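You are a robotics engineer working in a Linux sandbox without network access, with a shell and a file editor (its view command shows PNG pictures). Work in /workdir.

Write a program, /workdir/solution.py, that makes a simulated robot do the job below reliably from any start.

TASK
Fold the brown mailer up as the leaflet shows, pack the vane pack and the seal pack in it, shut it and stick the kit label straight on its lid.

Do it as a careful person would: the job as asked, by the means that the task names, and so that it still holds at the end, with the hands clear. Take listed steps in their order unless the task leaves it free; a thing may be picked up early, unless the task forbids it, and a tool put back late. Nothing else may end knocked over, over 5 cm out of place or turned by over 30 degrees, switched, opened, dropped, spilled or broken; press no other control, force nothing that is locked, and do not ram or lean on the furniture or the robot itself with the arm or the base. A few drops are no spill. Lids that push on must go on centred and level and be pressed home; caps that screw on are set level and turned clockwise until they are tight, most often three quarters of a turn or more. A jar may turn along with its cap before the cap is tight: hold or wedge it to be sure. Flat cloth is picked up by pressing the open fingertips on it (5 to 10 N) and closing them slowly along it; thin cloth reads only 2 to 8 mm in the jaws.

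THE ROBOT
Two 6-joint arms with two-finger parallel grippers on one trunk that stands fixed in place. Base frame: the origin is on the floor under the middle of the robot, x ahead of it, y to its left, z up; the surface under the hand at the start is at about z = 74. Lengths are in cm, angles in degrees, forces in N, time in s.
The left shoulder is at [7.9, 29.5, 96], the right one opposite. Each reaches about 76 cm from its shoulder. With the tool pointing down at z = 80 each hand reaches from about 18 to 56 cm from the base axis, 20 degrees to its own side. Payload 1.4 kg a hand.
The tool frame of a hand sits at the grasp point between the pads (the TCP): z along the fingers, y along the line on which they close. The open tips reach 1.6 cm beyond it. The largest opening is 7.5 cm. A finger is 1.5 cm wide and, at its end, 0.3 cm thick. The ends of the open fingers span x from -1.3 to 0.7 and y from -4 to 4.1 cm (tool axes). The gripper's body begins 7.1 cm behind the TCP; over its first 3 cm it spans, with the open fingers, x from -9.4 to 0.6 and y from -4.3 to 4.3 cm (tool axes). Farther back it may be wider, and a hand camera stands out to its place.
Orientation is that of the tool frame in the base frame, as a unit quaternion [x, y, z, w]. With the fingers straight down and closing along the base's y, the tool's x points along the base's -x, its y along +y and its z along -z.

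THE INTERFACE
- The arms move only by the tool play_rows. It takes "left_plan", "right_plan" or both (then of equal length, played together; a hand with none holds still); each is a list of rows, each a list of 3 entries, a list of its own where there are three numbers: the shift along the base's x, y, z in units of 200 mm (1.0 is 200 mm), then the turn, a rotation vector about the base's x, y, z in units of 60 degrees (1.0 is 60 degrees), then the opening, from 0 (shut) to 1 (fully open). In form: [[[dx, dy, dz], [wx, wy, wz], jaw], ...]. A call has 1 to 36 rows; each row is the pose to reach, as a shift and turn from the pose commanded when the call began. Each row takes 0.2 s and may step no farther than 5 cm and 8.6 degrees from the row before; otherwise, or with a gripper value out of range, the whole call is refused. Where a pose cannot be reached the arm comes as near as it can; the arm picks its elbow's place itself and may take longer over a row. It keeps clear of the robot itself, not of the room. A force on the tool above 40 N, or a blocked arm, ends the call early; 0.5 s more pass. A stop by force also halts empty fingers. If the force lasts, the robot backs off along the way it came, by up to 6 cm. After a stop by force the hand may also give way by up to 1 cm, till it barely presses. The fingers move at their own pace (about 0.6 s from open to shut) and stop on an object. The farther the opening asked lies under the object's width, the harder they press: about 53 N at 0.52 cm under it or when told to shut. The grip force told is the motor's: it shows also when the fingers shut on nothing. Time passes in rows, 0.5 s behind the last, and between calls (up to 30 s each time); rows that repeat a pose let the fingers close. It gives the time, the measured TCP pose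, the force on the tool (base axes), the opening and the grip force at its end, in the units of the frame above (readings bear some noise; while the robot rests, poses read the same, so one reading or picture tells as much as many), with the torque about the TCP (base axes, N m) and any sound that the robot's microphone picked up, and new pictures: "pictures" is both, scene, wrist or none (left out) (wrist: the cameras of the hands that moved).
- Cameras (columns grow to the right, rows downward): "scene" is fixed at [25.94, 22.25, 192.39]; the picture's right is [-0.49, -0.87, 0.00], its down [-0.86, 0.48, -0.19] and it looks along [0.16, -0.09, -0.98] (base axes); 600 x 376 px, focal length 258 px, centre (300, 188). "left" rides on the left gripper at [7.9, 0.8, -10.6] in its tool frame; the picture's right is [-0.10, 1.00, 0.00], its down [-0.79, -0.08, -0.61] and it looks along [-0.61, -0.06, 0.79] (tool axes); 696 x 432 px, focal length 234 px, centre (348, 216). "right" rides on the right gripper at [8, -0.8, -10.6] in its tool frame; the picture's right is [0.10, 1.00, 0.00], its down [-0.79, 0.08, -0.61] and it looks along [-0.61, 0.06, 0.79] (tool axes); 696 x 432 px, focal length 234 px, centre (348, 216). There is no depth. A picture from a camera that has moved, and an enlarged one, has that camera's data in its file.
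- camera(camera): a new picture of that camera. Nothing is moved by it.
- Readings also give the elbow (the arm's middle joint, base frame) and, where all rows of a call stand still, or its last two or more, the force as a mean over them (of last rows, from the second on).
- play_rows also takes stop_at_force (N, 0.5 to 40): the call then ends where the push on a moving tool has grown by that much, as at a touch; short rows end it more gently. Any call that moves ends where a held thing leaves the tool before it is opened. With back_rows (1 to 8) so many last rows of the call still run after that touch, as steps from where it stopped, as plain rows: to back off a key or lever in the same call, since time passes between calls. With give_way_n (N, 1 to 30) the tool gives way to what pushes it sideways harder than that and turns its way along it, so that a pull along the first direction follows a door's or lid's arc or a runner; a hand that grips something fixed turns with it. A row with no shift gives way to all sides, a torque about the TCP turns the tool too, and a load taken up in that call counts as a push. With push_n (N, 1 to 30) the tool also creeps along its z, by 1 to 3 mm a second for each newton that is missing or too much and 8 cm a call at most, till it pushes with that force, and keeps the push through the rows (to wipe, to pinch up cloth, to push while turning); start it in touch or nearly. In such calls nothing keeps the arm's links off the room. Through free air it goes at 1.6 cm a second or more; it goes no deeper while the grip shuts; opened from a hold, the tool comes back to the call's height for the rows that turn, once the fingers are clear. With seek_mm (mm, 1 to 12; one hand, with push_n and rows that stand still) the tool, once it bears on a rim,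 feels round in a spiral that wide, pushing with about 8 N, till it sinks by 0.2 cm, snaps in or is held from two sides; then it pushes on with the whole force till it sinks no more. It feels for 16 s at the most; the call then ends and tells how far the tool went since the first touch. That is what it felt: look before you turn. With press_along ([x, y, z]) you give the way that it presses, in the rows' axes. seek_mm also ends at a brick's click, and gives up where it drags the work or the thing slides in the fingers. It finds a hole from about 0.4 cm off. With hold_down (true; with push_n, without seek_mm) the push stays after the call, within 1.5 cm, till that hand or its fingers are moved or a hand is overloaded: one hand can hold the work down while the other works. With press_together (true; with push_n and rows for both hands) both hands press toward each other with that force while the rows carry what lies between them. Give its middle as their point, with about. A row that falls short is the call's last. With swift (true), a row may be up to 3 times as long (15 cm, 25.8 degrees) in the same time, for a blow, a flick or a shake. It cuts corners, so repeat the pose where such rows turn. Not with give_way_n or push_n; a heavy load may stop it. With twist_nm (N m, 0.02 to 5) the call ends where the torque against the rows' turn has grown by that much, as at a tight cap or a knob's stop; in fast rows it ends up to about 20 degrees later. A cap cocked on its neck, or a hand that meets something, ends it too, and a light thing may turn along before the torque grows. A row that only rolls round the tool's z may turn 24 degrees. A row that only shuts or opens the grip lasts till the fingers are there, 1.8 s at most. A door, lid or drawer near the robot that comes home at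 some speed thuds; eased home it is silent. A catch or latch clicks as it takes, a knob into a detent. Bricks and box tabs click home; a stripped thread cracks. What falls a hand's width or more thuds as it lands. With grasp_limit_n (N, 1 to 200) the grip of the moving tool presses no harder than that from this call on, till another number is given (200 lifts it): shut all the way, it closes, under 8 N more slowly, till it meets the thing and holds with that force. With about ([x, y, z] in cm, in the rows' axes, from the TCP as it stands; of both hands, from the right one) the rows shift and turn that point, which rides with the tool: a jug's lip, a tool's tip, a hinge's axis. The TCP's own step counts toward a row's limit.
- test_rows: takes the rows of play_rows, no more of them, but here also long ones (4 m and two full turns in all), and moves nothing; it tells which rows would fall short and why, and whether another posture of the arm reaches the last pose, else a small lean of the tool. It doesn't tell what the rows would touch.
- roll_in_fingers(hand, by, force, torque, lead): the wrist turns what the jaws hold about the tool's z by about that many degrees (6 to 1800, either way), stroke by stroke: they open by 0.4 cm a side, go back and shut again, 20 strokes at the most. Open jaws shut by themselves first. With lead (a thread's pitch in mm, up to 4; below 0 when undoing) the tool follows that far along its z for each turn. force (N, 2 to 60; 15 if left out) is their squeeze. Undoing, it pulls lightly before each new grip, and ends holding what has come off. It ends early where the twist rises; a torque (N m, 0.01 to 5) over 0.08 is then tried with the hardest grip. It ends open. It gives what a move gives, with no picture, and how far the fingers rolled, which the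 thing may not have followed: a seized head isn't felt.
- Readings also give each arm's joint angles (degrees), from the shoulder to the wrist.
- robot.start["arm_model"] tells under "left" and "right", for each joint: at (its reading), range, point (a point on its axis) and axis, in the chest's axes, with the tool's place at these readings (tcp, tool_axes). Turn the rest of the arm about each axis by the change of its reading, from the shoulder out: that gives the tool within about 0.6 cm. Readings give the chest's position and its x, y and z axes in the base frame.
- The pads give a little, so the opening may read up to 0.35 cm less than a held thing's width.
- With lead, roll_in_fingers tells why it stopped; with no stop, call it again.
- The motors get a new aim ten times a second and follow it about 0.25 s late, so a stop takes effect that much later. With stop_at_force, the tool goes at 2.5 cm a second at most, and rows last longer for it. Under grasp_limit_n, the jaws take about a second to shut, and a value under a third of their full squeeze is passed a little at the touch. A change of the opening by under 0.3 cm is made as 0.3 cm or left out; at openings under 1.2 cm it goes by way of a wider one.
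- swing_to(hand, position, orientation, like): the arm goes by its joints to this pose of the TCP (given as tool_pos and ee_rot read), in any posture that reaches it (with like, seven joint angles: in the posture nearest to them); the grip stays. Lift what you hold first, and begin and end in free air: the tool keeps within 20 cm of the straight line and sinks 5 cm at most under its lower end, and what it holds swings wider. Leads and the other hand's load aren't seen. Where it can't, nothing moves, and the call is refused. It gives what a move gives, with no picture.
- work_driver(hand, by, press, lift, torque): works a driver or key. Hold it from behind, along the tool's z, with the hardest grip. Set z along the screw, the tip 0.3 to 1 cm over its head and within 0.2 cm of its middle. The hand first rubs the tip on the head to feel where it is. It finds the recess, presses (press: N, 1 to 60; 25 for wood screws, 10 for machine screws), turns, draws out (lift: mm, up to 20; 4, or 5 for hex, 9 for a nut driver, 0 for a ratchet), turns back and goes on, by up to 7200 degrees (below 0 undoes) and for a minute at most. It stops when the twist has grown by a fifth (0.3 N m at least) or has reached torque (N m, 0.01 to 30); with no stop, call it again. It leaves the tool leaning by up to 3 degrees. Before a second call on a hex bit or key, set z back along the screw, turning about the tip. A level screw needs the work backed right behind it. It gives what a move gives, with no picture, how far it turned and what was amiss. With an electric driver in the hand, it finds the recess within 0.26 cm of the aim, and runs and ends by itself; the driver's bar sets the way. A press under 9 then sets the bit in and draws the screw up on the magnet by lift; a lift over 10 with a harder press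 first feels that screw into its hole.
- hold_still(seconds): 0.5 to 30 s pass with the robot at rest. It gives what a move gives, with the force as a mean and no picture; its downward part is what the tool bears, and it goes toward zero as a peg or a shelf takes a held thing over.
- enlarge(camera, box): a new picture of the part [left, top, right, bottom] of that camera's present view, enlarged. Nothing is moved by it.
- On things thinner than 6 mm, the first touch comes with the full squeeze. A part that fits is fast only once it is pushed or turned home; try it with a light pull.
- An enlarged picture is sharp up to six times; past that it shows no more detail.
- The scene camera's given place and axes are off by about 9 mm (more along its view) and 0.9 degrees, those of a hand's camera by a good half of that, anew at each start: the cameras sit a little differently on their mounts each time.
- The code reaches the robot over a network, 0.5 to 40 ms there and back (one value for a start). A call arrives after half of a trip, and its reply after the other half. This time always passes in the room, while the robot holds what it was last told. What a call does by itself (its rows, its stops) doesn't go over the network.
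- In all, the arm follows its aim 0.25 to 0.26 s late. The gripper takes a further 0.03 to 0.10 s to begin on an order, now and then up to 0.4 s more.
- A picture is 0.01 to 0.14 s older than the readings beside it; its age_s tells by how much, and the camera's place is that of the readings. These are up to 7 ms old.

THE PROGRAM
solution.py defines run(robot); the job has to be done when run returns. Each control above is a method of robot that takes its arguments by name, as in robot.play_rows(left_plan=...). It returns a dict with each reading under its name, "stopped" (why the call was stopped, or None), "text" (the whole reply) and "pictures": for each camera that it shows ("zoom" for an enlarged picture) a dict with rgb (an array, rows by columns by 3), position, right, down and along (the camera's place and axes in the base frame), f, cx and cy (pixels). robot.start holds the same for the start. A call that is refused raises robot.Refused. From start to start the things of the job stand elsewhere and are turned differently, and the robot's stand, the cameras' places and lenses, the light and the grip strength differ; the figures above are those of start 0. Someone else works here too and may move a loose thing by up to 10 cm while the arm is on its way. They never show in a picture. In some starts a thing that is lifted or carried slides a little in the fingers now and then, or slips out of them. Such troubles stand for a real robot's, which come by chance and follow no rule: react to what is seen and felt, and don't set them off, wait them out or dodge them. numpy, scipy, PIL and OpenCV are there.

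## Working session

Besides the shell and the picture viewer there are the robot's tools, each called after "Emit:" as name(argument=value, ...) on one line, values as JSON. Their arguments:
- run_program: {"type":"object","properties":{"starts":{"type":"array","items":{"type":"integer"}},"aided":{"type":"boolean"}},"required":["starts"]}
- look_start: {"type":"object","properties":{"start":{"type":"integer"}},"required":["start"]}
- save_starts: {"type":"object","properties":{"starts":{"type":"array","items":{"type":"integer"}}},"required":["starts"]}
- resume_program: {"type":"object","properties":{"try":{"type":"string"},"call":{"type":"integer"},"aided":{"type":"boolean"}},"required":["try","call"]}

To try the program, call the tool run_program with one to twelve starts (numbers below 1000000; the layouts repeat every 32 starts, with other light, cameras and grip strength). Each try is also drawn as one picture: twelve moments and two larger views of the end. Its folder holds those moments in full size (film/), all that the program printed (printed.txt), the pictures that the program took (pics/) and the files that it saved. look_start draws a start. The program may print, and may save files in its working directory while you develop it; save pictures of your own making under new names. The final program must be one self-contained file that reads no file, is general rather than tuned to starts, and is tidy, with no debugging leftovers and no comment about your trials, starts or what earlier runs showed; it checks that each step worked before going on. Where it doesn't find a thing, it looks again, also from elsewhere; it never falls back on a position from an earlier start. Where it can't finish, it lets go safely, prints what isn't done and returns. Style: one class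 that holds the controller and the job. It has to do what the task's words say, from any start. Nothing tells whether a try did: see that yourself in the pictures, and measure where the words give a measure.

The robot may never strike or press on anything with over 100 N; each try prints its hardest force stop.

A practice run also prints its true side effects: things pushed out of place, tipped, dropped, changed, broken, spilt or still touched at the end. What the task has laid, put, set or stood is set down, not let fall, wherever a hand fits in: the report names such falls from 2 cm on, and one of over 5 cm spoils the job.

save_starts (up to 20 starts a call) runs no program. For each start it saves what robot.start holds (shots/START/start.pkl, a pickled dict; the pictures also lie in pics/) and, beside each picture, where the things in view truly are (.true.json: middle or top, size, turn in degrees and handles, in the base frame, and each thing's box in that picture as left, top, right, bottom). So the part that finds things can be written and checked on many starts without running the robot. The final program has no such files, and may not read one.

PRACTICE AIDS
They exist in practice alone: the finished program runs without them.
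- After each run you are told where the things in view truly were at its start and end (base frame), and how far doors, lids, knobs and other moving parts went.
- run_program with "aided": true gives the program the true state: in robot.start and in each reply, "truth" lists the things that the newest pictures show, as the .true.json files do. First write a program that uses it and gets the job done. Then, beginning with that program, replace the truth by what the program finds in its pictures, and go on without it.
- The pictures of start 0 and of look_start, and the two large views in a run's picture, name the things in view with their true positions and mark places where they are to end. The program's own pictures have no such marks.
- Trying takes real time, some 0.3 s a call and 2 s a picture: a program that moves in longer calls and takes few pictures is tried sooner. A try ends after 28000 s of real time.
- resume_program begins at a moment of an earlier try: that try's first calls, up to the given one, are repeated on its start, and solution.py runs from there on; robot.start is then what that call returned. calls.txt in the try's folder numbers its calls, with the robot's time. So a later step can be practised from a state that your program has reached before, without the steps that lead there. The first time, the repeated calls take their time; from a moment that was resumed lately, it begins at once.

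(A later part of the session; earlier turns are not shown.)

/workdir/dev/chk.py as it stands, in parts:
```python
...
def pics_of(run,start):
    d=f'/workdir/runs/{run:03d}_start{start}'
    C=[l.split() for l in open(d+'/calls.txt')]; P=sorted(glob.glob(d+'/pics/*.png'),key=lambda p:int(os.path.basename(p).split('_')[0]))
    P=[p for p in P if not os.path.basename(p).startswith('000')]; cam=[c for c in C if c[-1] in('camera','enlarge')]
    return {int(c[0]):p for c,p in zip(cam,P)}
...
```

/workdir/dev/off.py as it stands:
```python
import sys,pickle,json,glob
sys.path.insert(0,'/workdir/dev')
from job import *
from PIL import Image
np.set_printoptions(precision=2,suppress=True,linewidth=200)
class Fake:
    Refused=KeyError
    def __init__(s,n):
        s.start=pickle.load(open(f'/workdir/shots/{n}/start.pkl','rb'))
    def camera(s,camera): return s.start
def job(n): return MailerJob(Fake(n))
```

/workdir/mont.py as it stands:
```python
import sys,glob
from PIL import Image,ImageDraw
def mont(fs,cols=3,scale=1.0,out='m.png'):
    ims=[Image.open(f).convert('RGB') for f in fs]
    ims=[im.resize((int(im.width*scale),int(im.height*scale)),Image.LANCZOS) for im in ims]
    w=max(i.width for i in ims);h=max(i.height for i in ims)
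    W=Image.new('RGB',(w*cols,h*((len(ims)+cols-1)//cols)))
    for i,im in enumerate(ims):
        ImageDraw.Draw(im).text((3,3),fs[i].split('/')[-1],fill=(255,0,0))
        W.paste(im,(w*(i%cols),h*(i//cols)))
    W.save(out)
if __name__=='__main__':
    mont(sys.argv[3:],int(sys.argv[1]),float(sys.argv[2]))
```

```bash
cd /workdir; ./v.sh 128_start142 "^plan" 30 200; ./v.sh 128_start145 "shutting the lid" 18 220; cat src/h_shut.py
```

```text
plan ((-30, -90), 15, 0)
here [37.66 0.39 -91.22] -9
place [45. 11. 0.] 2.2
lacks [-1.42 -1.03] [-1.6 -0.75]
lacks [-1.29 -0.53] [-0.97 -0.58]
lacks [-0.61 0.28] [0.28 -0.11]
LOOK 26 #729 box [45.5 9. -45.4] err [-0.5 -0.2 -0.4] lid=89/91 lw=101/100 lt=90/95 li=90/85 rw=100/99 rt=90/95 ri=90/85
lacks [1.44 0.57] [-0.3 -0.83]
lacks [1.37 0.48] [-0.38 -0.68]
lacks [1.26 0.36] [-0.21 -0.36]
LOOK 27 #744 box [44. 8.9 -2.9] err [-0.4 -0.2 0.1] lid=89/91 lw=101/100 lt=90/95 li=90/85 rw=100/99 rt=90/95 ri=90/85
label scene [0. 0. -0.5] 0.9538579124251289
1324 #752 pinched lid=91 flap=88? lw=100 rw=99? box [44.4, 9.1] -3.0 r [5.43 -40.73 8.28] want [5.39 -40.83 7.6] F [-0.56 1.07 1.7] w 0.0
1335 #757 hover lid=91 flap=88? lw=100 rw=99? box [44.4, 9.1] -3.0 r [-0.41 -2.03 13.16] want [-0.4 -2.02 13.36] F [0.16 -1.09 -0.5] w 0.0
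label scene [0.21 -0.35 -14.06] 0.5235049913178499
1340 #762 laid lid=91 flap=88 lw=100 rw=99? box [44.4, 9.1] -3.0 r [0.66 -3.8 8.07] want [0.51 -3.77 8.04] F [-1.01 0.15 1.9] w 0.0
label scene [0.19 0.35 12.81] 0.8281022780566589
1349 #768 peeled lid=91 flap=88 lw=100 rw=99 box [44.4, 9.1] -3.0 r [0.33 -2.6 14.28] want [0.19 -2.52 14.36] F [1.93 3.5 -4.9] w 0.0 l [-6.12 0.41 6.2] want [-5.5 0. 6.7] F [2.22 -0.39 9.] w 0.0
1359 #774 laid lid=91 flap=88? lw=100 rw=99? box [44.4, 9.1] -3.0 r [-0.32 -3.76 8.17] want [-0.5 -3.69 8.04] F [-2.35 -1.12 2.6] w 0.0
label scene [0.11 -0.14 -0.76] 0.8312698678845342
1365 #779 held lid=91 flap=88 lw=100 rw=99 box [44.4, 9.1] -3.0 r [-0.31 -3.74 8.18] want [-0.51 -3.67 8.04] F [-1.65 0.92 1.8] w 0.0 l [1.7 3.39 6.53] want [2. 3. 6.7] F [4.3 0.01 8.] w 0.0
LOOK 28 #790 box [44. 8.9 -3.] err [-0.4 -0.2 0.] lid=91/91 lw=101/100 lt=90/95 li=90/85 rw=100/99 rt=90/95 ri=90/85
label scene [0.1 -0.3 -0.01] 0.9262317405458866
LOOK 29 #815 box [43.9 8.8 -2.8] err [-0.4 -0.3 0.2] lid=91/91 lw=101/99 lt=90/95 li=90/85 rw=100/99 rt=90/95 ri=90/85
label scene [0.1 -0.3 -0.22] 0.9264493485882821
1466 #819 END lid=91 flap=89? lw=99 rw=99? box [44.3, 9.1] -3.0
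real 1668 cpu 116
===== shutting the lid clock 1256
here [40.9 2.35 -84.05] -4.2
place [39. 0. -90.] 2.6
carry front left [1.88 1.88 1.88]
1266 #730 pinch front flap=64? lw=99 rw=99 box [40.5, 2.6] -85.0 l [2.9 -6.13 3.59] want [3. -6.18 3.8] F [-0.93 -1.21 -0.2] w 0.22
LOOK 26 #739 box [38.8 0.1 -89.8] err [0.3 -0.3 0.2] flap=65/64 lw=102/99 rw=101/99 rt=90/94 ri=90/85
1299 #747 touch flap=66 lw=99 rw=99 box [38.3, 0.4] -91.0 l [0.05 5.71 20.59] want [-0. 5.7 20.26] F [0.91 3. 1.] w 5.45 r [0.14 7.32 4.5] want [0. 6.9 4.6] F [0.62 7.2 -2.2] w 0.0
1301 #749 bent lid=13 flap=115 lw=99 rw=99 box [38.3, 0.5] -91.0 l [-0.43 3.6 16.25] want [-0. 3.49 16.24] F [-1.11 -5.4 8.3] w 5.49 r [0.02 6.42 4.48] want [0. 6.9 4.6] F [0.71 3. 1.5] w 0.0
1305 #751 38 lid=38 flap=115 lw=99 rw=99 box [38.7, 0.5] -92.0 l [-0.71 -0.74 13.01] want [-0. -0.9 13.11] F [-1.81 -3.2 4.1] w 4.12 r [0.01 6.6 4.37] want [0. 6.9 4.6] F [0.4 1.6 -1.] w 0.0
 >> stopped in row 6 (left hand): the held thing left the tool
1308 #754 62 lid=67 flap=114 lw=99 rw=99 box [38.8, 0.5] -93.0 l [-1.13 -3.04 9.19] want [-0. -2.91 9.69] F [-1.21 -5.4 3.8] w 3.91 r [-0.05 6.6 4.33] want [0. 6.9 4.6] F [-0.98 5.7 0.5] w 0.0
1310 #756 73 lid=74 flap=114 lw=99 rw=99 box [38.8, 0.5] -93.0 l [-1.13 -3.27 7.94] want [-0. -3.52 7.89] F [-2.31 -2.59 6.9] w 4.21 r [-0.06 6.71 4.33] want [0. 6.9 4.6] F [-0.08 5.6 -2.3] w 0.0
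1312 #758 90 lid=91 flap=88 lw=99 rw=99 box [38.7, 0.5] -92.0 l [-0.86 -5.35 6.52] want [-0. -5.7 6.68] F [-3.11 -4.19 7.5] w 6.98 r [0.04 7.17 4.58] want [0. 6.9 4.6] F [-0.1 0.5 -0.6] w 0.0
1334 #761 90 lid=91 flap=88 lw=99 rw=99 box [38.7, 0.5] -92.0 l [-0.89 -5.28 6.55] want [-0. -5.7 6.68] F [-2.8 -1.79 8.6] w 6.98
1336 #763 off lid=91 flap=88 lw=99 rw=99 box [38.7, 0.5] -92.0 l [-4.41 -5.38 13.77] want [-4. -5.64 13.61] F [1.1 0.6 -1.2] w 6.98
LOOK 27 #769 box [39. 0.2 -91.8] err [0.3 -0.3 0.2] lid=89/91 lw=102/99 rw=101/99 rt=90/94 ri=90/85
===== sticking the label on clock 1348
label left [-1.9 -1.4 89.85] 0.1605111036178844
label scene [-2.9 -1.2 87.35] 0.20587315125057176

    # ------------------------------------------------------------------ shutting the lid

    def shut_lid(self, hand):
        """Take the lid's front crease between the jaws, lead the flap in behind the front wall, and press the lid home.

        The other hand backs the box; it is the flap's spring against the front wall that keeps the lid shut.
        """
        side, other, rest = -SIDE[hand], OTHER[hand], self.angle('flap')
        at, outward = self.plane(-90, 0, side, 30), self.box_frame()[1][:, 1]
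        backing = self.box_pose((0, 6.9, 4.6), 90 + 68 * side, (-51 * side, 20))

        def crease(angle):
            return (-6.15, 6.65) + polar(90 - angle, 11.95)

        def on_flap(angle, bend):
            return crease(angle) + polar(90 - angle - bend, 3.6) + polar(180 - angle - bend, 0.15)

        def on_lid(angle, back=3.6):
            return crease(angle) + polar(-90 - angle, back) + polar(180 - angle, 0.15)

        def bending(angle, bend):
            tip = on_flap(angle, bend)
            force = polar(heading((-6.15, 6.65) - tip), 0.17 * max(bend - rest, 0))
            return self.astride(at, tip, tip - (5.5, 0), force)

        def wedge(angle, bend=116, push=7):
            return self.astride(at, on_flap(angle, bend), on_lid(angle, np.interp(angle, (10, 35), (2.2, 3.6))),
                                polar(-90 - angle, push) + polar(-angle, self.spring(angle, 17.4) / 11))

        def pressed(angle, force):
            return self.astride(at, on_lid(angle) + polar(0.5 * angle - 45, 7), on_lid(angle), (0, -force))

        def backed(poses, step=0.7):
            braced = [backing._replace(force=-outward * max(pose.force @ outward - 1, 0)) for pose in poses]
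            self.move(step, **{hand: poses, other: braced})

        self.approach(**{hand: self.shifted(bending(0, rest), 3 * UP), other: self.shifted(backing, 2.5 * outward)})
        self.trim(hand, other)
        backed([bending(0, rest)])
        self.note('touch', hand, other)
        backed([bending(12 * share, rest + share * (116 - rest)) for share in np.linspace(0.2, 1, 5)])
        self.note('bent', hand, other)
        backed([wedge(angle) for angle in range(14, 39, 6)])
        self.note('38', hand, other)
        backed([wedge(angle) for angle in range(44, 63, 6)])
        self.note('62', hand, other)
        backed([wedge(68, 114), wedge(73, 110, 5)])
        self.note('73', hand, other)
        backed([pressed(73, 4), pressed(80, 6), pressed(86, 7), pressed(91, 10)])
        self.note('90', hand, other)
        self.move(**{other: self.shifted(backing, 2.5 * outward)})
        self.wait(20)
        self.note('90', hand)
        self.withdraw(hand, 8)
        self.note('off', hand)
        self.creased('lid', 89, 3)
        self.creased('flap', 91, 1)

    def crease_flap(self):
        """Pinch the flap from above and turn it far forward while the lid leans back, so that the flap stays bent."""
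        at, start = self.plane(90, -3, -1, 45), (self.angle('flap'), -self.angle('lid'))
        bend, lean, rest = 118, 52, 64

        def bent(angle, back, jaw=0.0, radius=3.0):
            place = (6.15, 6.65) + polar(90 - back, 11.95) + polar(90 - back + angle, radius)
            return at(place, back - angle, jaw=jaw, face=0)

        self.grip_front('left', bent(*start, 0.8, 7.5), low=True)
        self.push('right', [bent(*start, 0.8)], 1.5)
        self.pinch('right', 'flap')
        self.push('right', [bent(*angles) for angles in np.linspace(start, (bend, lean), 11)[1:]], 1.2)
        self.wait(5)
        self.note('bent', 'right')
        self.push('right', [bent(*angles) for angles in np.linspace((bend, lean), (rest, -8), 6)[1:]], 1.2)
        self.push('right', [bent(rest, 0)] + [bent(rest, 0, 0.5)] * 3 + [bent(rest, 0, 0.5, 8)], 2)
        self.note('let go', 'right')
        self.release_front('left')
        self.creased('flap', rest)
        self.creased('lid', 0, 5)

    def fold_wing(self, hand):
        """Sweep a wing forward with one finger, then pinch it flat to the lid, so that it stays turned in."""
        side = -SIDE[hand]

        def swept(angle, share=1.0, radius=4.3, width=5.5):
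            along, normal = (np.r_[polar(way), 0] * (side, -1, 0) for way in (angle, angle - 90))
            give = share * np.interp(angle, (0, 30, 60, 90, 120), (0, 1.7, 2, 1.2, 0))
            lean = give + polar(self.angle('lid'), 5.35)[1]
            tip = (8.7 * side, 6.2 - lean + width / 2, 12) + radius * along + 0.5 * normal
            force = share * self.spring(angle, 11) / radius * -normal * (1, angle < 90, 0)
            return self.box_pose(tip, 90 - 90 * side, (54 * side, -4), width / JAW_SPAN, force)

        self.creased(hand + ' wing', self.angle(hand + ' wing'))
        self.grip_front(OTHER[hand], swept(-25, 0, 8), low=True)
        self.push(hand, [swept(-25, 0, 4.7)] + [swept(angle, 1, 4.7) for angle in range(0, 31, 15)], 1)
        self.note('30', hand)
        self.push(hand, [swept(angle) for angle in range(45, 61, 15)], 1)
        self.note('60', hand)
        self.push(hand, [swept(angle) for angle in range(75, 106, 15)], 1)
        self.note('105', hand)
        self.push(hand, [swept(120, width=5), swept(135, width=4.3), swept(150, 0.5, width=3.2)], 1)
        self.push(hand, [swept(176, 0, 3.6, 0.6)._replace(jaw=0.0)] * 3)
        self.wait(3)
        self.note('flat', hand)
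        pinched = self.opening(hand) > 0.45
        self.push(hand, [swept(150, 0, width=3.2), swept(120, 0, width=5), swept(90, 0), swept(60, 0, 6)], 1.5)
        self.release_front(OTHER[hand])
        self.note('wing', hand)
        self.creased(hand + ' wing', 97 if pinched else 45)
```

```bash
cd /workdir; python - <<'E'
import sys; sys.path.insert(0,'dev')
from chk import *
for s in (142,138,79,145):
    P=pics_of(128,s); n=int([l for l in open(f'runs/128_start{s}/out.txt') if ' hover ' in l][0].split('#')[1].split()[0])
    print(s,n,[(k,v.split('/')[-1]) for k,v in P.items() if n-1<=k<=n+5])
E
```

```text
142 757 [(757, '806_scene.png'), (758, '807_zoom.png'), (759, '808_zoom.png'), (762, '811_scene.png')]
138 785 [(785, '832_scene.png'), (786, '833_zoom.png'), (787, '834_zoom.png'), (790, '837_scene.png')]
79 837 [(837, '888_scene.png'), (839, '890_left.png'), (841, '892_left.png')]
145 838 [(838, '887_scene.png'), (840, '889_left.png'), (841, '890_zoom.png'), (843, '892_right.png')]
```

```bash
cd /workdir; python mont.py 2 1 runs/128_start142/pics/807_zoom.png runs/128_start138/pics/833_zoom.png runs/128_start79/pics/890_left.png runs/128_start145/pics/890_zoom.png
```

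```text
(no output)
```

View /workdir/m.png

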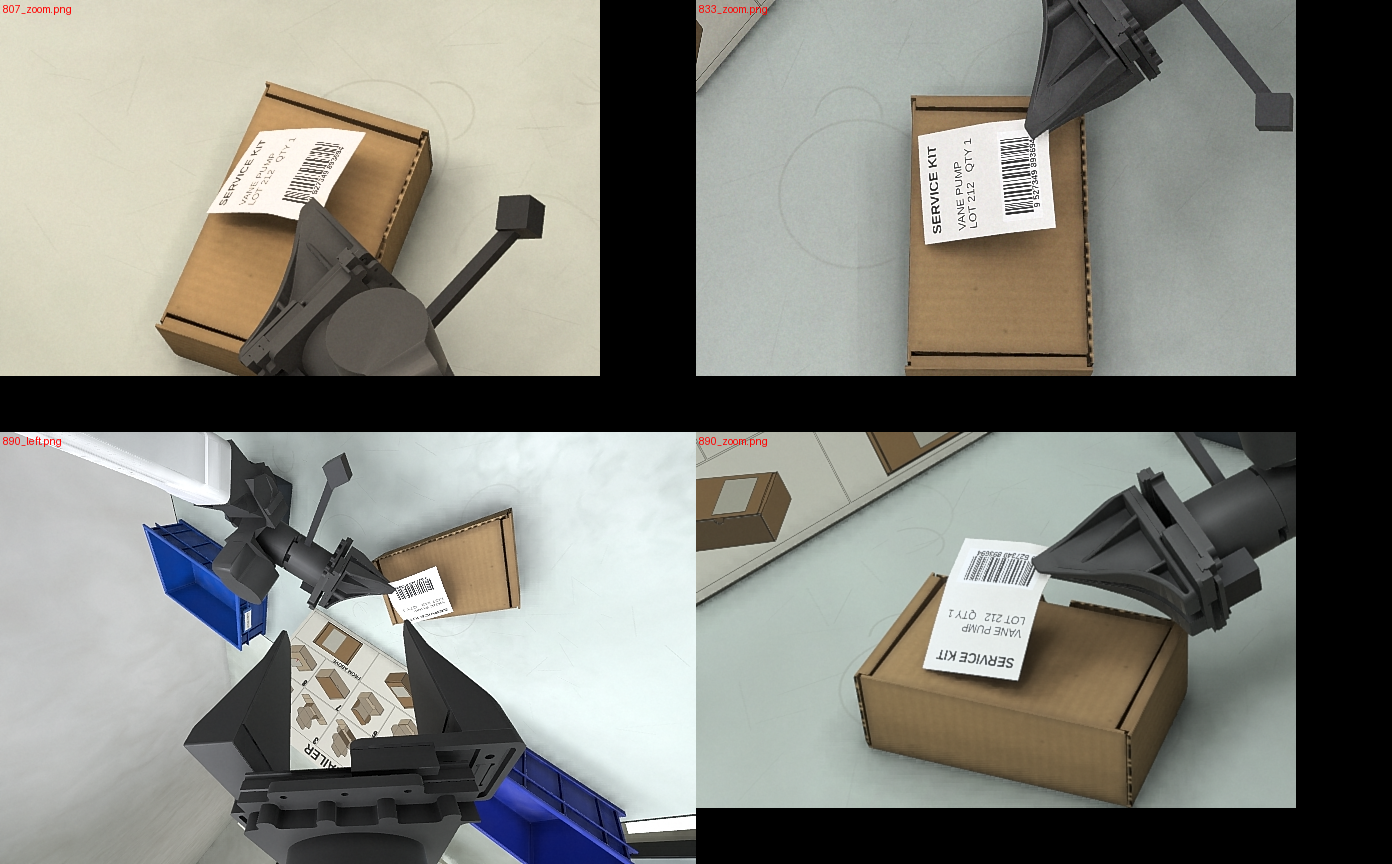

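```bash
cd /workdir; cat src/g_fold.py
```

```text
    # ------------------------------------------------------------------ folding

    @staticmethod
    def spring(angle, length):
        """The moment (N cm) with which a crease of some length resists being folded to an angle."""
        return 0.046 * length * min(angle, 0.48 * angle + 5)

    def plane(self, outward, along, camera, aside=0.0):
        """A maker of poses in the upright plane that leads from the box at a heading, `along` to its left.

        The flat of the fingers faces the box, the camera is to the plane's left (1) or right (-1), and
        the hand leans toward the camera by `aside`. The maker takes the place (out, up) of the point of
        the fingers that touches, how far the hand tilts outward, the force (out, up), and how far that
        point lies from the fingers' end.
        """
        origin, axes = self.box_frame()
        out = axes @ (*polar(outward), 0)
        left = np.cross(UP, out)
        upright = turn(*-camera * aside * out) @ axes @ tool_axes(outward - 90 * camera)

        def at(place, tilt, force=(0, 0), up=0.0, jaw=0.0, face=1):
            tilted = turn(*tilt * left)
            touch = origin + along * left + place[0] * out + place[1] * UP
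            tip = touch + tilted @ (face * (0.3 + 0.21 * up) * out - up * UP)
            return self.pose(tip, tilted @ upright, jaw, force[0] * out + force[1] * UP)
        return at

    @staticmethod
    def astride(at, outer, inner, force):
        """The pose in a plane that has the two fingertips at two places."""
        across = np.subtract(outer, inner)
        return at(np.add(outer, inner) / 2, -heading(across), force, jaw=np.linalg.norm(across) / JAW_SPAN, face=0)

    def hold(self, hand, pose):
        """Press the mailer to the table."""
        self.move(step=0.7, **{hand: [self.shifted(pose, 0), pose]})

    def hinge(self, name):
        """A point of a panel's crease and the axis about which it folds, in the base frame."""
        panel = PANELS[name]
        point, axes = self.on_panel(panel.parent, (*panel.crease, CARD / 2))
        return point, axes @ (panel.outward[1], -panel.outward[0], 0)

    def bear(self, hand, name, bent, angle, seconds):
        """Hold a panel at an angle until its crease has taken a set; `bent` gives the hand's pose for an angle."""
        if self.rehearsal is not None:
            return
        point, axis = self.hinge(name)
        aim = angle
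        for pause in (0.5, 0.1 * seconds, 0.2 * seconds, 0.3 * seconds)[:2 + int(seconds) // 10]:
            self.wait(max(pause, 0.5))
            got, wanted = (np.cross(axis, tip - point) for tip in (self.fingertip(hand), self.tip_of(bent(angle))))
            aim = np.clip(aim + heading((got @ wanted, np.cross(got, wanted) @ axis)), angle - 30, angle + 25)
            self.push(hand, [bent(aim)], 0.5)
        self.wait(max(0.4 * seconds, 0.5))

    @staticmethod
    def chain_end(crease, widths, angles):
        """Where (out, up) a row of panels ends when each is bent by an angle against the one before."""
        return (crease, 0) + sum(polar(angle, width) for angle, width in zip(np.cumsum(angles), widths))

    def overrun(self, hand):
        """How far a fingertip has run ahead over the table, as it does when nothing bears its force."""
        if self.rehearsal is not None:
            return 0
        return (self.fingertip(hand) - self.tip_of(self.goal[hand]))[:2] @ polar(heading(self.goal[hand].force))

    def pry(self, hand, name, along, held):
        """Raise the free edge of the front wall or the flap by friction, so far that it stays off the table.

        The other hand holds the card down `held` cm behind that edge.
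        """
        way, other = PANELS[name].outward[1], OTHER[hand]
        crease, edge = way * PANELS[name].crease[1], max(way * y for _, y in PANELS[name].outline)
        length = 2 * max(x for x, _ in PANELS[name].outline)
        at = self.plane(90 * way, along, way, 8)
        hold = self.box_pose((along, way * (edge - held), CARD), 0, (0, -43 * way), force=-18 * UP)

        def bent(angle, press, off=0.0):
            force = polar(angle + 90, self.spring(angle, length) / (edge - crease)) if angle else (0, -2.5)
            return at((crease + off, 0.2) + polar(angle, edge - crease), -5 - 0.15 * angle, force - polar(angle, press))

        ready = at((edge + 1, 2), -5)
        self.approach(**{hand: ready, other: self.shifted(hold, 2 * UP)})
        self.hold(other, hold)
        for _ in range(3):
            if self.catch_edge(hand, at, edge, 12):
                self.push(hand, [bent(angle, np.interp(angle, (20, 50), (12, 8))) for angle in range(0, 46, 5)], 0.7)
                self.wait(2)
            self.note('pried', hand)
            risen = self.overrun(hand) < 1.9
            if risen:
                self.push(hand, [bent(32, 7), bent(20, 3), bent(16, 0, 1.5), at((edge + 1.5, 3), -5)])
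                break
            self.push(hand, [self.shifted(self.goal[hand], 3 * UP), at((edge + 1.5, 4), -5), ready], 1.5)
        self.withdraw(other, 3)
        self.creased(name, 22 * risen)
        self.check(risen, f'the fingertip has slipped off the {name}')

    def fold_pose(self, at, crease, radius, length, angle, tilt):
        """The fingertip on the outer face of a panel that is bent to an angle."""
        return at((crease, CARD / 2) + polar(angle, radius) + polar(angle - 90, CARD / 2), tilt,
                  (polar(angle + 90) - polar(angle, 0.2)) * self.spring(angle, length) / radius)

    def raise_lid(self):
        """Pinch the flap and draw the lid up, taut, so that it is the back wall that bends."""
        at = self.plane(90, 0, 1, 10)
        on_bottom = self.box_pose((0, 3, CARD), 0, (0, -40), force=-18 * UP)

        def drawn(angle, pull=10, jaw=0.0, beyond=0.0):
            end = self.chain_end(6.15, (6.5, 14.7 + beyond), (angle, 0.2 * angle))
            force = polar(1.15 * angle, pull) + polar(1.15 * angle + 90, self.spring(angle, 19) / 21 * (pull > 0))
            return at(end, min(90 - 1.2 * angle, 60), force, jaw=jaw, face=0)

        self.approach(left=at((33, 2.5), 60, jaw=0.45, face=0), right=self.shifted(on_bottom, 2 * UP))
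        self.hold('right', on_bottom)
        self.move(step=1.5, left=[at(place, 60, jaw=0.45, face=0) for place in ((31, 2.4), (27.4, 2.3))])
        self.creased('flap', 0)
        self.pinch('left', 'flap')
        self.move(step=1.5, left=[drawn(angle) for angle in range(10, 71, 10)])
        self.wait(6)
        self.note('70', 'left', 'right')
        self.move(step=1.5, left=[drawn(60, 6), drawn(50, 3), drawn(40, 0)])
        self.move(dwell=2, left=drawn(40, 0, 0.6))
        self.move(left=drawn(40, 0, 0.6, 6), right=self.shifted(on_bottom, 2 * UP))
        self.creased('back', 36)
        self.creased('flap', 12)
        self.note('let go', 'left')

    def raise_back_wall(self):
        """Reach in under the lid and over-fold the back wall."""
        at = self.plane(90, 0, 1, 10)
        on_bottom = self.box_pose((0, -3.5, CARD), 0, (0, -46), force=-18 * UP)
        self.approach(left=at((30, 5), 66), right=self.shifted(on_bottom, 2 * UP))
        self.hold('right', on_bottom)

        def bent(angle, share=1.0):
            return self.fold_pose(at, 6.15, 4.8, 19 * share, angle, np.clip(140 - angle, 25, 68))

        self.move(step=2, left=[at((28, 3), 68), at((16, 2), 68)])
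        self.move(step=1, left=[at((11, 2), 68), bent(45, 0.5)])
        self.note('under', 'left')
        self.move(step=0.8, left=[bent(angle) for angle in range(55, 86, 10)])
        self.move(step=0.8, left=[bent(angle) for angle in range(95, 150, 9)])
        self.bear('left', 'back', bent, 148, 25)
        self.move(step=1.2, left=[bent(angle, (angle - 85) / 80) for angle in range(135, 84, -10)]
                  + [at((12, 6), 50), at((18, 12), 30)])
        self.note('done', 'left')
        self.withdraw('right', 10)
        for name, angle in (('back', 88), ('lid', 0), ('left back ear', -18), ('right back ear', -18)):
            self.creased(name, angle, 5)
        self.creased('flap', 12)

    def raise_front_wall(self):
        """Push the front wall up by its edge, then over-fold it; the fingertip stays well under the edge."""
        at, leant, rest = self.plane(-90, 4, -1, 22), self.plane(-90, 4.2, -1, 33), max(self.angle('front'), 20)
        lean = 43, np.interp(self.angle('back'), (85, 91), (-6, -13))
        hold = self.box_pose((5.2, 2.1, 0.6), 180, lean, force=-20 * UP)

        def by_edge(angle):
            tilt, press, up = (np.interp(angle, (25, 41, 70), values)
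                               for values in ((12, 12, 20), (6, 5, 0), (1.5, 2, 2.2)))
            force = polar(angle + 90, 0.14 * (angle - rest)) - polar(angle, press)
            return at((6.15, 0) + polar(angle, 6.5), tilt, force, up=up)

        def bent(angle, share=1.0):
            return self.fold_pose(leant, 6.15, np.interp(angle, (100, 135), (4.5, 5)), 19 * share, angle,
                                  np.interp(angle, (75, 120), (22, 35)))

        self.approach(left=at((13.5, 2.6), 12, up=1.5), right=self.shifted(hold, 2 * UP))
        self.hold('right', hold)
        edge = [by_edge(angle) for angle in np.linspace(np.clip(rest - 5, 25, 65), 70, 6)]
        self.push('left', [self.shifted(edge[0], 0)] + edge
                  + [bent(angle, np.interp(angle, (80, 120), (0.7, 1))) for angle in range(80, 141, 10)])
        self.note('front 140', 'left', 'right')
        self.bear('left', 'front', bent, 143, 25)
        self.push('left', [bent(angle, (angle - 85) / 80) for angle in range(135, 84, -10)]
                  + [at((9, 6), 20), at((9, 10), 10)], 1.2)
        self.note('done', 'left', 'right')
        self.withdraw('right', 10)
        for name, angle in (('front', 87), ('left front ear', -14), ('right front ear', -14)):
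            self.creased(name, angle, 5)

    def push(self, hand, poses, step=0.8):
        """Lead one hand through some poses while the other, which holds the mailer down, braces against it."""
        hold = self.goal[OTHER[hand]]
        braced = [hold._replace(force=hold.force * UP - pose.force * (0.65, 0.65, 0)) for pose in poses]
        self.move(step, **{hand: poses, OTHER[hand]: braced})

    def fold_ear(self, hand, end):
        """Swing an ear in and almost against its wall, so that it stays across the bottom."""
        name = f'{hand} {"back" if end > 0 else "front"} ear'

        def bent(angle, share=0.8, **place):
            return self.ear_pose(hand, end, angle, share, **place)

        start = min(self.angle(name), -16)
        self.push(hand, [bent(start - 18, 0, radius=7, height=3), bent(start - 20, 0)]
                  + [bent(angle) for angle in np.linspace(start, 150, 12)], 1.1)
        self.bear(hand, name, bent, 156, 10)
        self.push(hand, [bent(angle, (angle - 90) / 100) for angle in range(140, 79, -15)] + [bent(60, 0)], 1.5)
        self.note('ear', hand)
        self.creased(name, 90)

    def grip_front(self, hand, other, low=False):
        """Pinch the front wall at a hand's own end and press it down, while the other hand goes to a pose.

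        The hand leans over the side wall; if `low`, so far that its wrist stays clear of the bent flap.
        """
        side, (x, z, lean) = -SIDE[hand], (4, 4.7, 48) if low else (5, 4.4, 35)
        grip = self.box_pose((x * side, -6.15, z), 90 + 90 * side, (lean * side, 0), 0.6)
        self.approach(**{hand: self.shifted(grip, -4.5 * grip.axes[:, 2]), OTHER[hand]: other})
        self.trim(hand)
        self.move(step=1.5, **{hand: grip})
        self.pinch(hand, 'front')
        self.move(step=0.5, **{hand: grip._replace(jaw=0.0, force=-14 * UP)})

    def release_front(self, hand):
        self.move(step=0.5, **{hand: self.shifted(self.goal[hand], 0)})
        self.move(dwell=2, **{hand: self.goal[hand]._replace(jaw=0.6)})
        self.withdraw(hand, 5)

    def ear_pose(self, hand, end, angle, share=0.0, radius=4.3, height=1.4):
        """The fingertip low on the outer face of the front (-1) or back (1) ear on a hand's side."""
        side, (angles, rolls, outward, backward) = -SIDE[hand], EAR_POSES[end]
        along, normal = (np.r_[polar(way), 0] * (side, -end, 1) for way in (angle, angle - 90))
        tip = (9.5 * side, 6.15 * end, height) + radius * along + (0.5 + 0.3 * abs(normal[0])) * normal
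        return self.box_pose(tip, 90 + side * np.interp(angle, angles, rolls),
                             (side * np.interp(angle, angles, outward), np.interp(angle, angles, backward)),
                             force=-normal * share * self.spring(angle + 15, 6) / radius)

    def behind(self, hand, x, y, force=0.0):
        """The fingertip low behind the back wall, `x` toward the hand's own end, and pushing forward."""
        side = -SIDE[hand]
        return self.box_pose((side * x, y, 3.5), 90, (side * 61, -1), force=(0, -force, 0))

    def square_back_wall(self, hand):
        """Nudge the back wall upright from behind: short of its set, a creased panel stays wherever it is put."""
        way = [(12.5, 9.8), (7.5, 9.8), (7.5, 8)] + [(7.5, 6.7, 1.5)] * 4 + [(7.5, 9), (12.5, 9.5)]
        self.push(hand, [self.behind(hand, *place) for place in way], 1.3)
        self.note('squared', hand)
        self.creased('back', 88, 3)

    def curl_side(self, hand):
        """Raise the free edge of a side flap by friction and curl it up, so that it stays off the table."""
        at = self.plane(90 + 90 * SIDE[hand], 0, SIDE[hand], 12)

        def curled(angle, press=8):
            outer, press = 0.3 * angle, np.interp(angle, (10, 40, 90), (press, 6.5, 1.5))
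            end = self.chain_end(9.8, (6.86, 6.64), (outer, angle - outer))
            return at(end + (0, 0.2), np.interp(angle, (35, 100), (-5, 20)),
                      polar(angle + 90, 0.015 * angle) - polar(angle, press), np.interp(angle, (45, 90), (0, 1.5)))

        self.creased(hand + ' top', 0)
        for press in (9, 10, 8, 11, 10, 11):
            self.push(hand, [at((24.5, 4), -5), at((24.3, 1.5), -5)], 3)
            if self.catch_edge(hand, at, 23.3, press):
                self.push(hand, [curled(angle, press) for angle in range(5, 50, 7)], 0.7)
                self.note('47', hand, cam=hand)
                if self.overrun(hand) < 1:
                    break
            self.push(hand, [self.shifted(self.goal[hand], 2 * UP)])
        else:
            raise RuntimeError(f'the {hand} flap does not rise')
        self.push(hand, [curled(angle) for angle in range(55, 106, 10)], 1)
        self.wait(1.5)
        self.push(hand, [at((20, 9), 30), at((25, 6), 45), at((23, 2.3), 55)], 2)
        self.note('curled', hand, cam=hand)
        self.creased(hand + ' top', 42)

    def stand_side(self, hand):
        """Over-fold a curled side flap at its upper crease, then pinch it and draw its outer wall off the table.

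        So the top strip will spring back less than the inner wall, which drives the tabs down into their slots.
        """
        at = self.plane(90 + 90 * SIDE[hand], 0, SIDE[hand], 25)

        def bent(angle, share=1.0):
            outer = np.interp(angle, (42, 80, 135), (2, 10, 4)) * share
            return at(self.chain_end(9.8, (6.67, 4.2), (outer, angle - outer)) + polar(angle - 90, 0.15),
                      np.interp(angle, (80, 135), (55, 35)),
                      polar(angle + 90, share * np.interp(angle, (42, 80), (0, 0.8)) * self.spring(angle, 11.7) / 4.2))

        def drawn(outer, force=0.0, jaw=0.0, radius=3.2):
            top = 70 - 0.18 * outer
            return at(self.chain_end(9.8, (6.67, radius), (outer, top)), 90 - outer - top, polar(outer + 90, force),
                      jaw=jaw, face=0)

        self.push(hand, [bent(angle) for angle in range(40, 126, 12)])
        self.wait(4)
        self.note('over', hand, cam=hand)
        self.push(hand, [bent(angle, (angle - 60) / 90) for angle in range(110, 59, -25)] + [at((22, 5), 45)], 1.5)
        self.creased(hand + ' top', 65)
        self.push(hand, [drawn(2, 0, 0.5, radius) for radius in (9, 3.2)], 2)
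        self.note('astride', hand, cam=hand)
        self.pinch(hand, hand + ' flap')
        self.push(hand, [drawn(outer, 3.5) for outer in range(15, 56, 10)], 1)
        self.wait(1)
        self.note('drawn', hand, cam=hand)
        self.push(hand, [drawn(40, 1.5), drawn(28)] + [drawn(28, 0, 0.4)] * 3 + [drawn(28, 0, 0.4, 8.5)], 1.5)
        self.push(hand, [at((20, 10), 25), at((21, 4), 55)], 2.5)
        self.note('stood', hand, cam=hand)
        self.creased(hand + ' outer', 30)

    def roll_side(self, hand):
        """Raise a side flap and roll it over the ears between the jaws, till its tabs drop in."""
        at = self.plane(90 + 90 * SIDE[hand], 0, SIDE[hand], 25)

        def raised(angle, share=1.0):
            return self.fold_pose(at, 9.8, 5, 12.5 * share, angle, 55)

        def astride(outer, inner, force=(0, 0)):
            return self.astride(at, outer, inner, force)

        def rolled(bend):
            inner = self.chain_end(9.8, (6.67, 0.68, 4.4), (90, bend / 2, bend / 2)) + polar(bend, 0.3)
            return astride((9.95, min(5.2, inner[1])), inner, (-4, -3 * np.sin(np.radians(bend))))

        def pinched(width, height=1.4, force=(-1, 0)):
            return astride((9.9, height), (9.9 - width, height), force)

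        if self.angle(hand + ' outer') < 18:
            self.stand_side(hand)
        self.push(hand, [at((18, 1.8), 55), at((15.2, 1.7), 55)] + [raised(angle) for angle in range(32, 93, 10)], 1)
        self.note('raised', hand, cam=None)
        self.push(hand, [raised(70, 0.5), raised(50, 0), at((15, 4), 58)] + [astride((17.2, 4), (14.6, 9.4))] * 2, 1.5)
        self.note('open', hand, cam=hand)
        self.push(hand, [astride((12, 5), (9.4, 10.4), (-3, 0))] + [rolled(bend) for bend in range(50, 141, 10)]
                  + [pinched(width, height, (-3, -4)) for width, height in ((4.2, 2), (3.2, 1.3), (2.6, 1.3))])
        self.note('rolled', hand, cam=hand)
        clicks, strokes = self.clicks, [([pinched(1.2)] * 4, 0.8)]
        for width in (0.95, 0.8, 1.05, 0.9, 0.65):
            strokes += [([pinched(1.6)] * 2 + [pinched(1.6, 2.7)] * 2 + [pinched(width, 2.7)] * 5, 0.8),
                        ([pinched(width, 1.2, (-1, -10))] * 3, 0.4)]
        with suppress(RuntimeError):
            while strokes and self.clicks < clicks + 2:
                self.push(hand, *strokes.pop(0))
                self.note(f'stroke {len(strokes)}', hand, cam=hand)
        self.push(hand, [pinched(1.5)] * 2 + [pinched(2.6, force=(0, 0)), at((9.3, 8.5), 0, jaw=0.35, face=0)], 1.5)
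        self.push(hand, [at((9, 9), 50, up=1.5)], 2)
        self.push(hand, [at((8.7, 6.8), 50, (0, -force), up=1.5) for force in (0, 6, 12, 12, 12, 0)]
                  + [at((9, 9.5), 50, up=1.5)])
        self.note('pressed', hand, cam=hand)
        for part, sprung in (('outer', 51), ('top', 58), ('inner', 65)):
            self.creased(f'{hand} {part}', *((89.6, 2) if self.clicks > clicks else (sprung,)))

    def fold_side(self, hand):
        """Curl the side flap on a hand's side up, unless it is, and roll it over the ears."""
        at = self.plane(90 + 90 * SIDE[hand], 0, SIDE[hand], 12)
        flat = self.angle(hand + ' top') + self.angle(hand + ' inner') + self.angle(hand + ' outer') < 30
        ready = at((24.5, 4), -5) if flat else at((25, 3), 55)
        if self.side_is_locked(OTHER[hand]):
            self.grip_front(OTHER[hand], ready)
        else:
            self.grip_front(OTHER[hand], self.behind(hand, 12.5, 9.8))
            self.square_back_wall(hand)
            self.travel(**{hand: ready})
        if flat:
            self.curl_side(hand)
        self.roll_side(hand)
        self.release_front(OTHER[hand])
        self.creased('front', 89, 3)

    def catch_edge(self, hand, at, edge, force):
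        """Slide a fingertip over the table against an edge of the card; return whether the edge stops it.

        The push grows slowly, since a fingertip that jerks over the table hops on to the card.
        """
        self.trim(hand)
        self.push(hand, [at((edge + 0.8 * max(1 - press / 4, 0), 0.2), -5,
                            (-press, -np.interp(press, (4, 12), (2.5, 3.5))))
                         for press in (*np.arange(0, 6, 0.5), *range(6, force + 1))], 0.7)
        self.note('caught', hand, cam=None)
        return self.overrun(hand) < force / 6

    def fold_back(self):
        """Pry the front wall off the table while the card is flat, then stand the back wall up, with the lid on it."""
        if self.angle('front') < 10:
            self.pry('right', 'front', -2.6, 13.5)
            self.look()
            self.check(self.angle('front') >= 10, 'the front wall has not stayed up')
        if self.angle('back') < 22:
            if self.angle('flap') < 12:
                self.pry('left', 'flap', 0, 15)
            self.raise_lid()
        self.raise_back_wall()

    def turn_in_ears(self, hand):
        """Turn in both ears on a hand's side."""
        self.grip_front(OTHER[hand], self.ear_pose(hand, -1, min(self.angle(hand + ' front ear'), -16) - 18, 0, 7, 3))
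        self.fold_ear(hand, -1)
        self.push(hand, [self.box_pose((-17.5 * SIDE[hand], y, 3), 90, (-52 * SIDE[hand], -10)) for y in (0, 9)], 3)
        self.fold_ear(hand, 1)
        self.push(hand, [self.behind(hand, 12.5, 4)], 1.3)
        self.square_back_wall(hand)
        self.push(hand, [self.box_pose((-15 * SIDE[hand], 0, 2), 90, (-52 * SIDE[hand], -3))]
                  + [self.ear_pose(hand, -1, angle) for angle in (45, 70, 100, 100, 60)], 2)
        self.withdraw(hand, 5)
        self.release_front(OTHER[hand])

    def ears_are_in(self, hand):
        return all(72 < self.angle(f'{hand} {end} ear') < 125 for end in ('front', 'back'))

    def side_is_locked(self, hand):
        return self.angle(hand + ' outer') > 78
```

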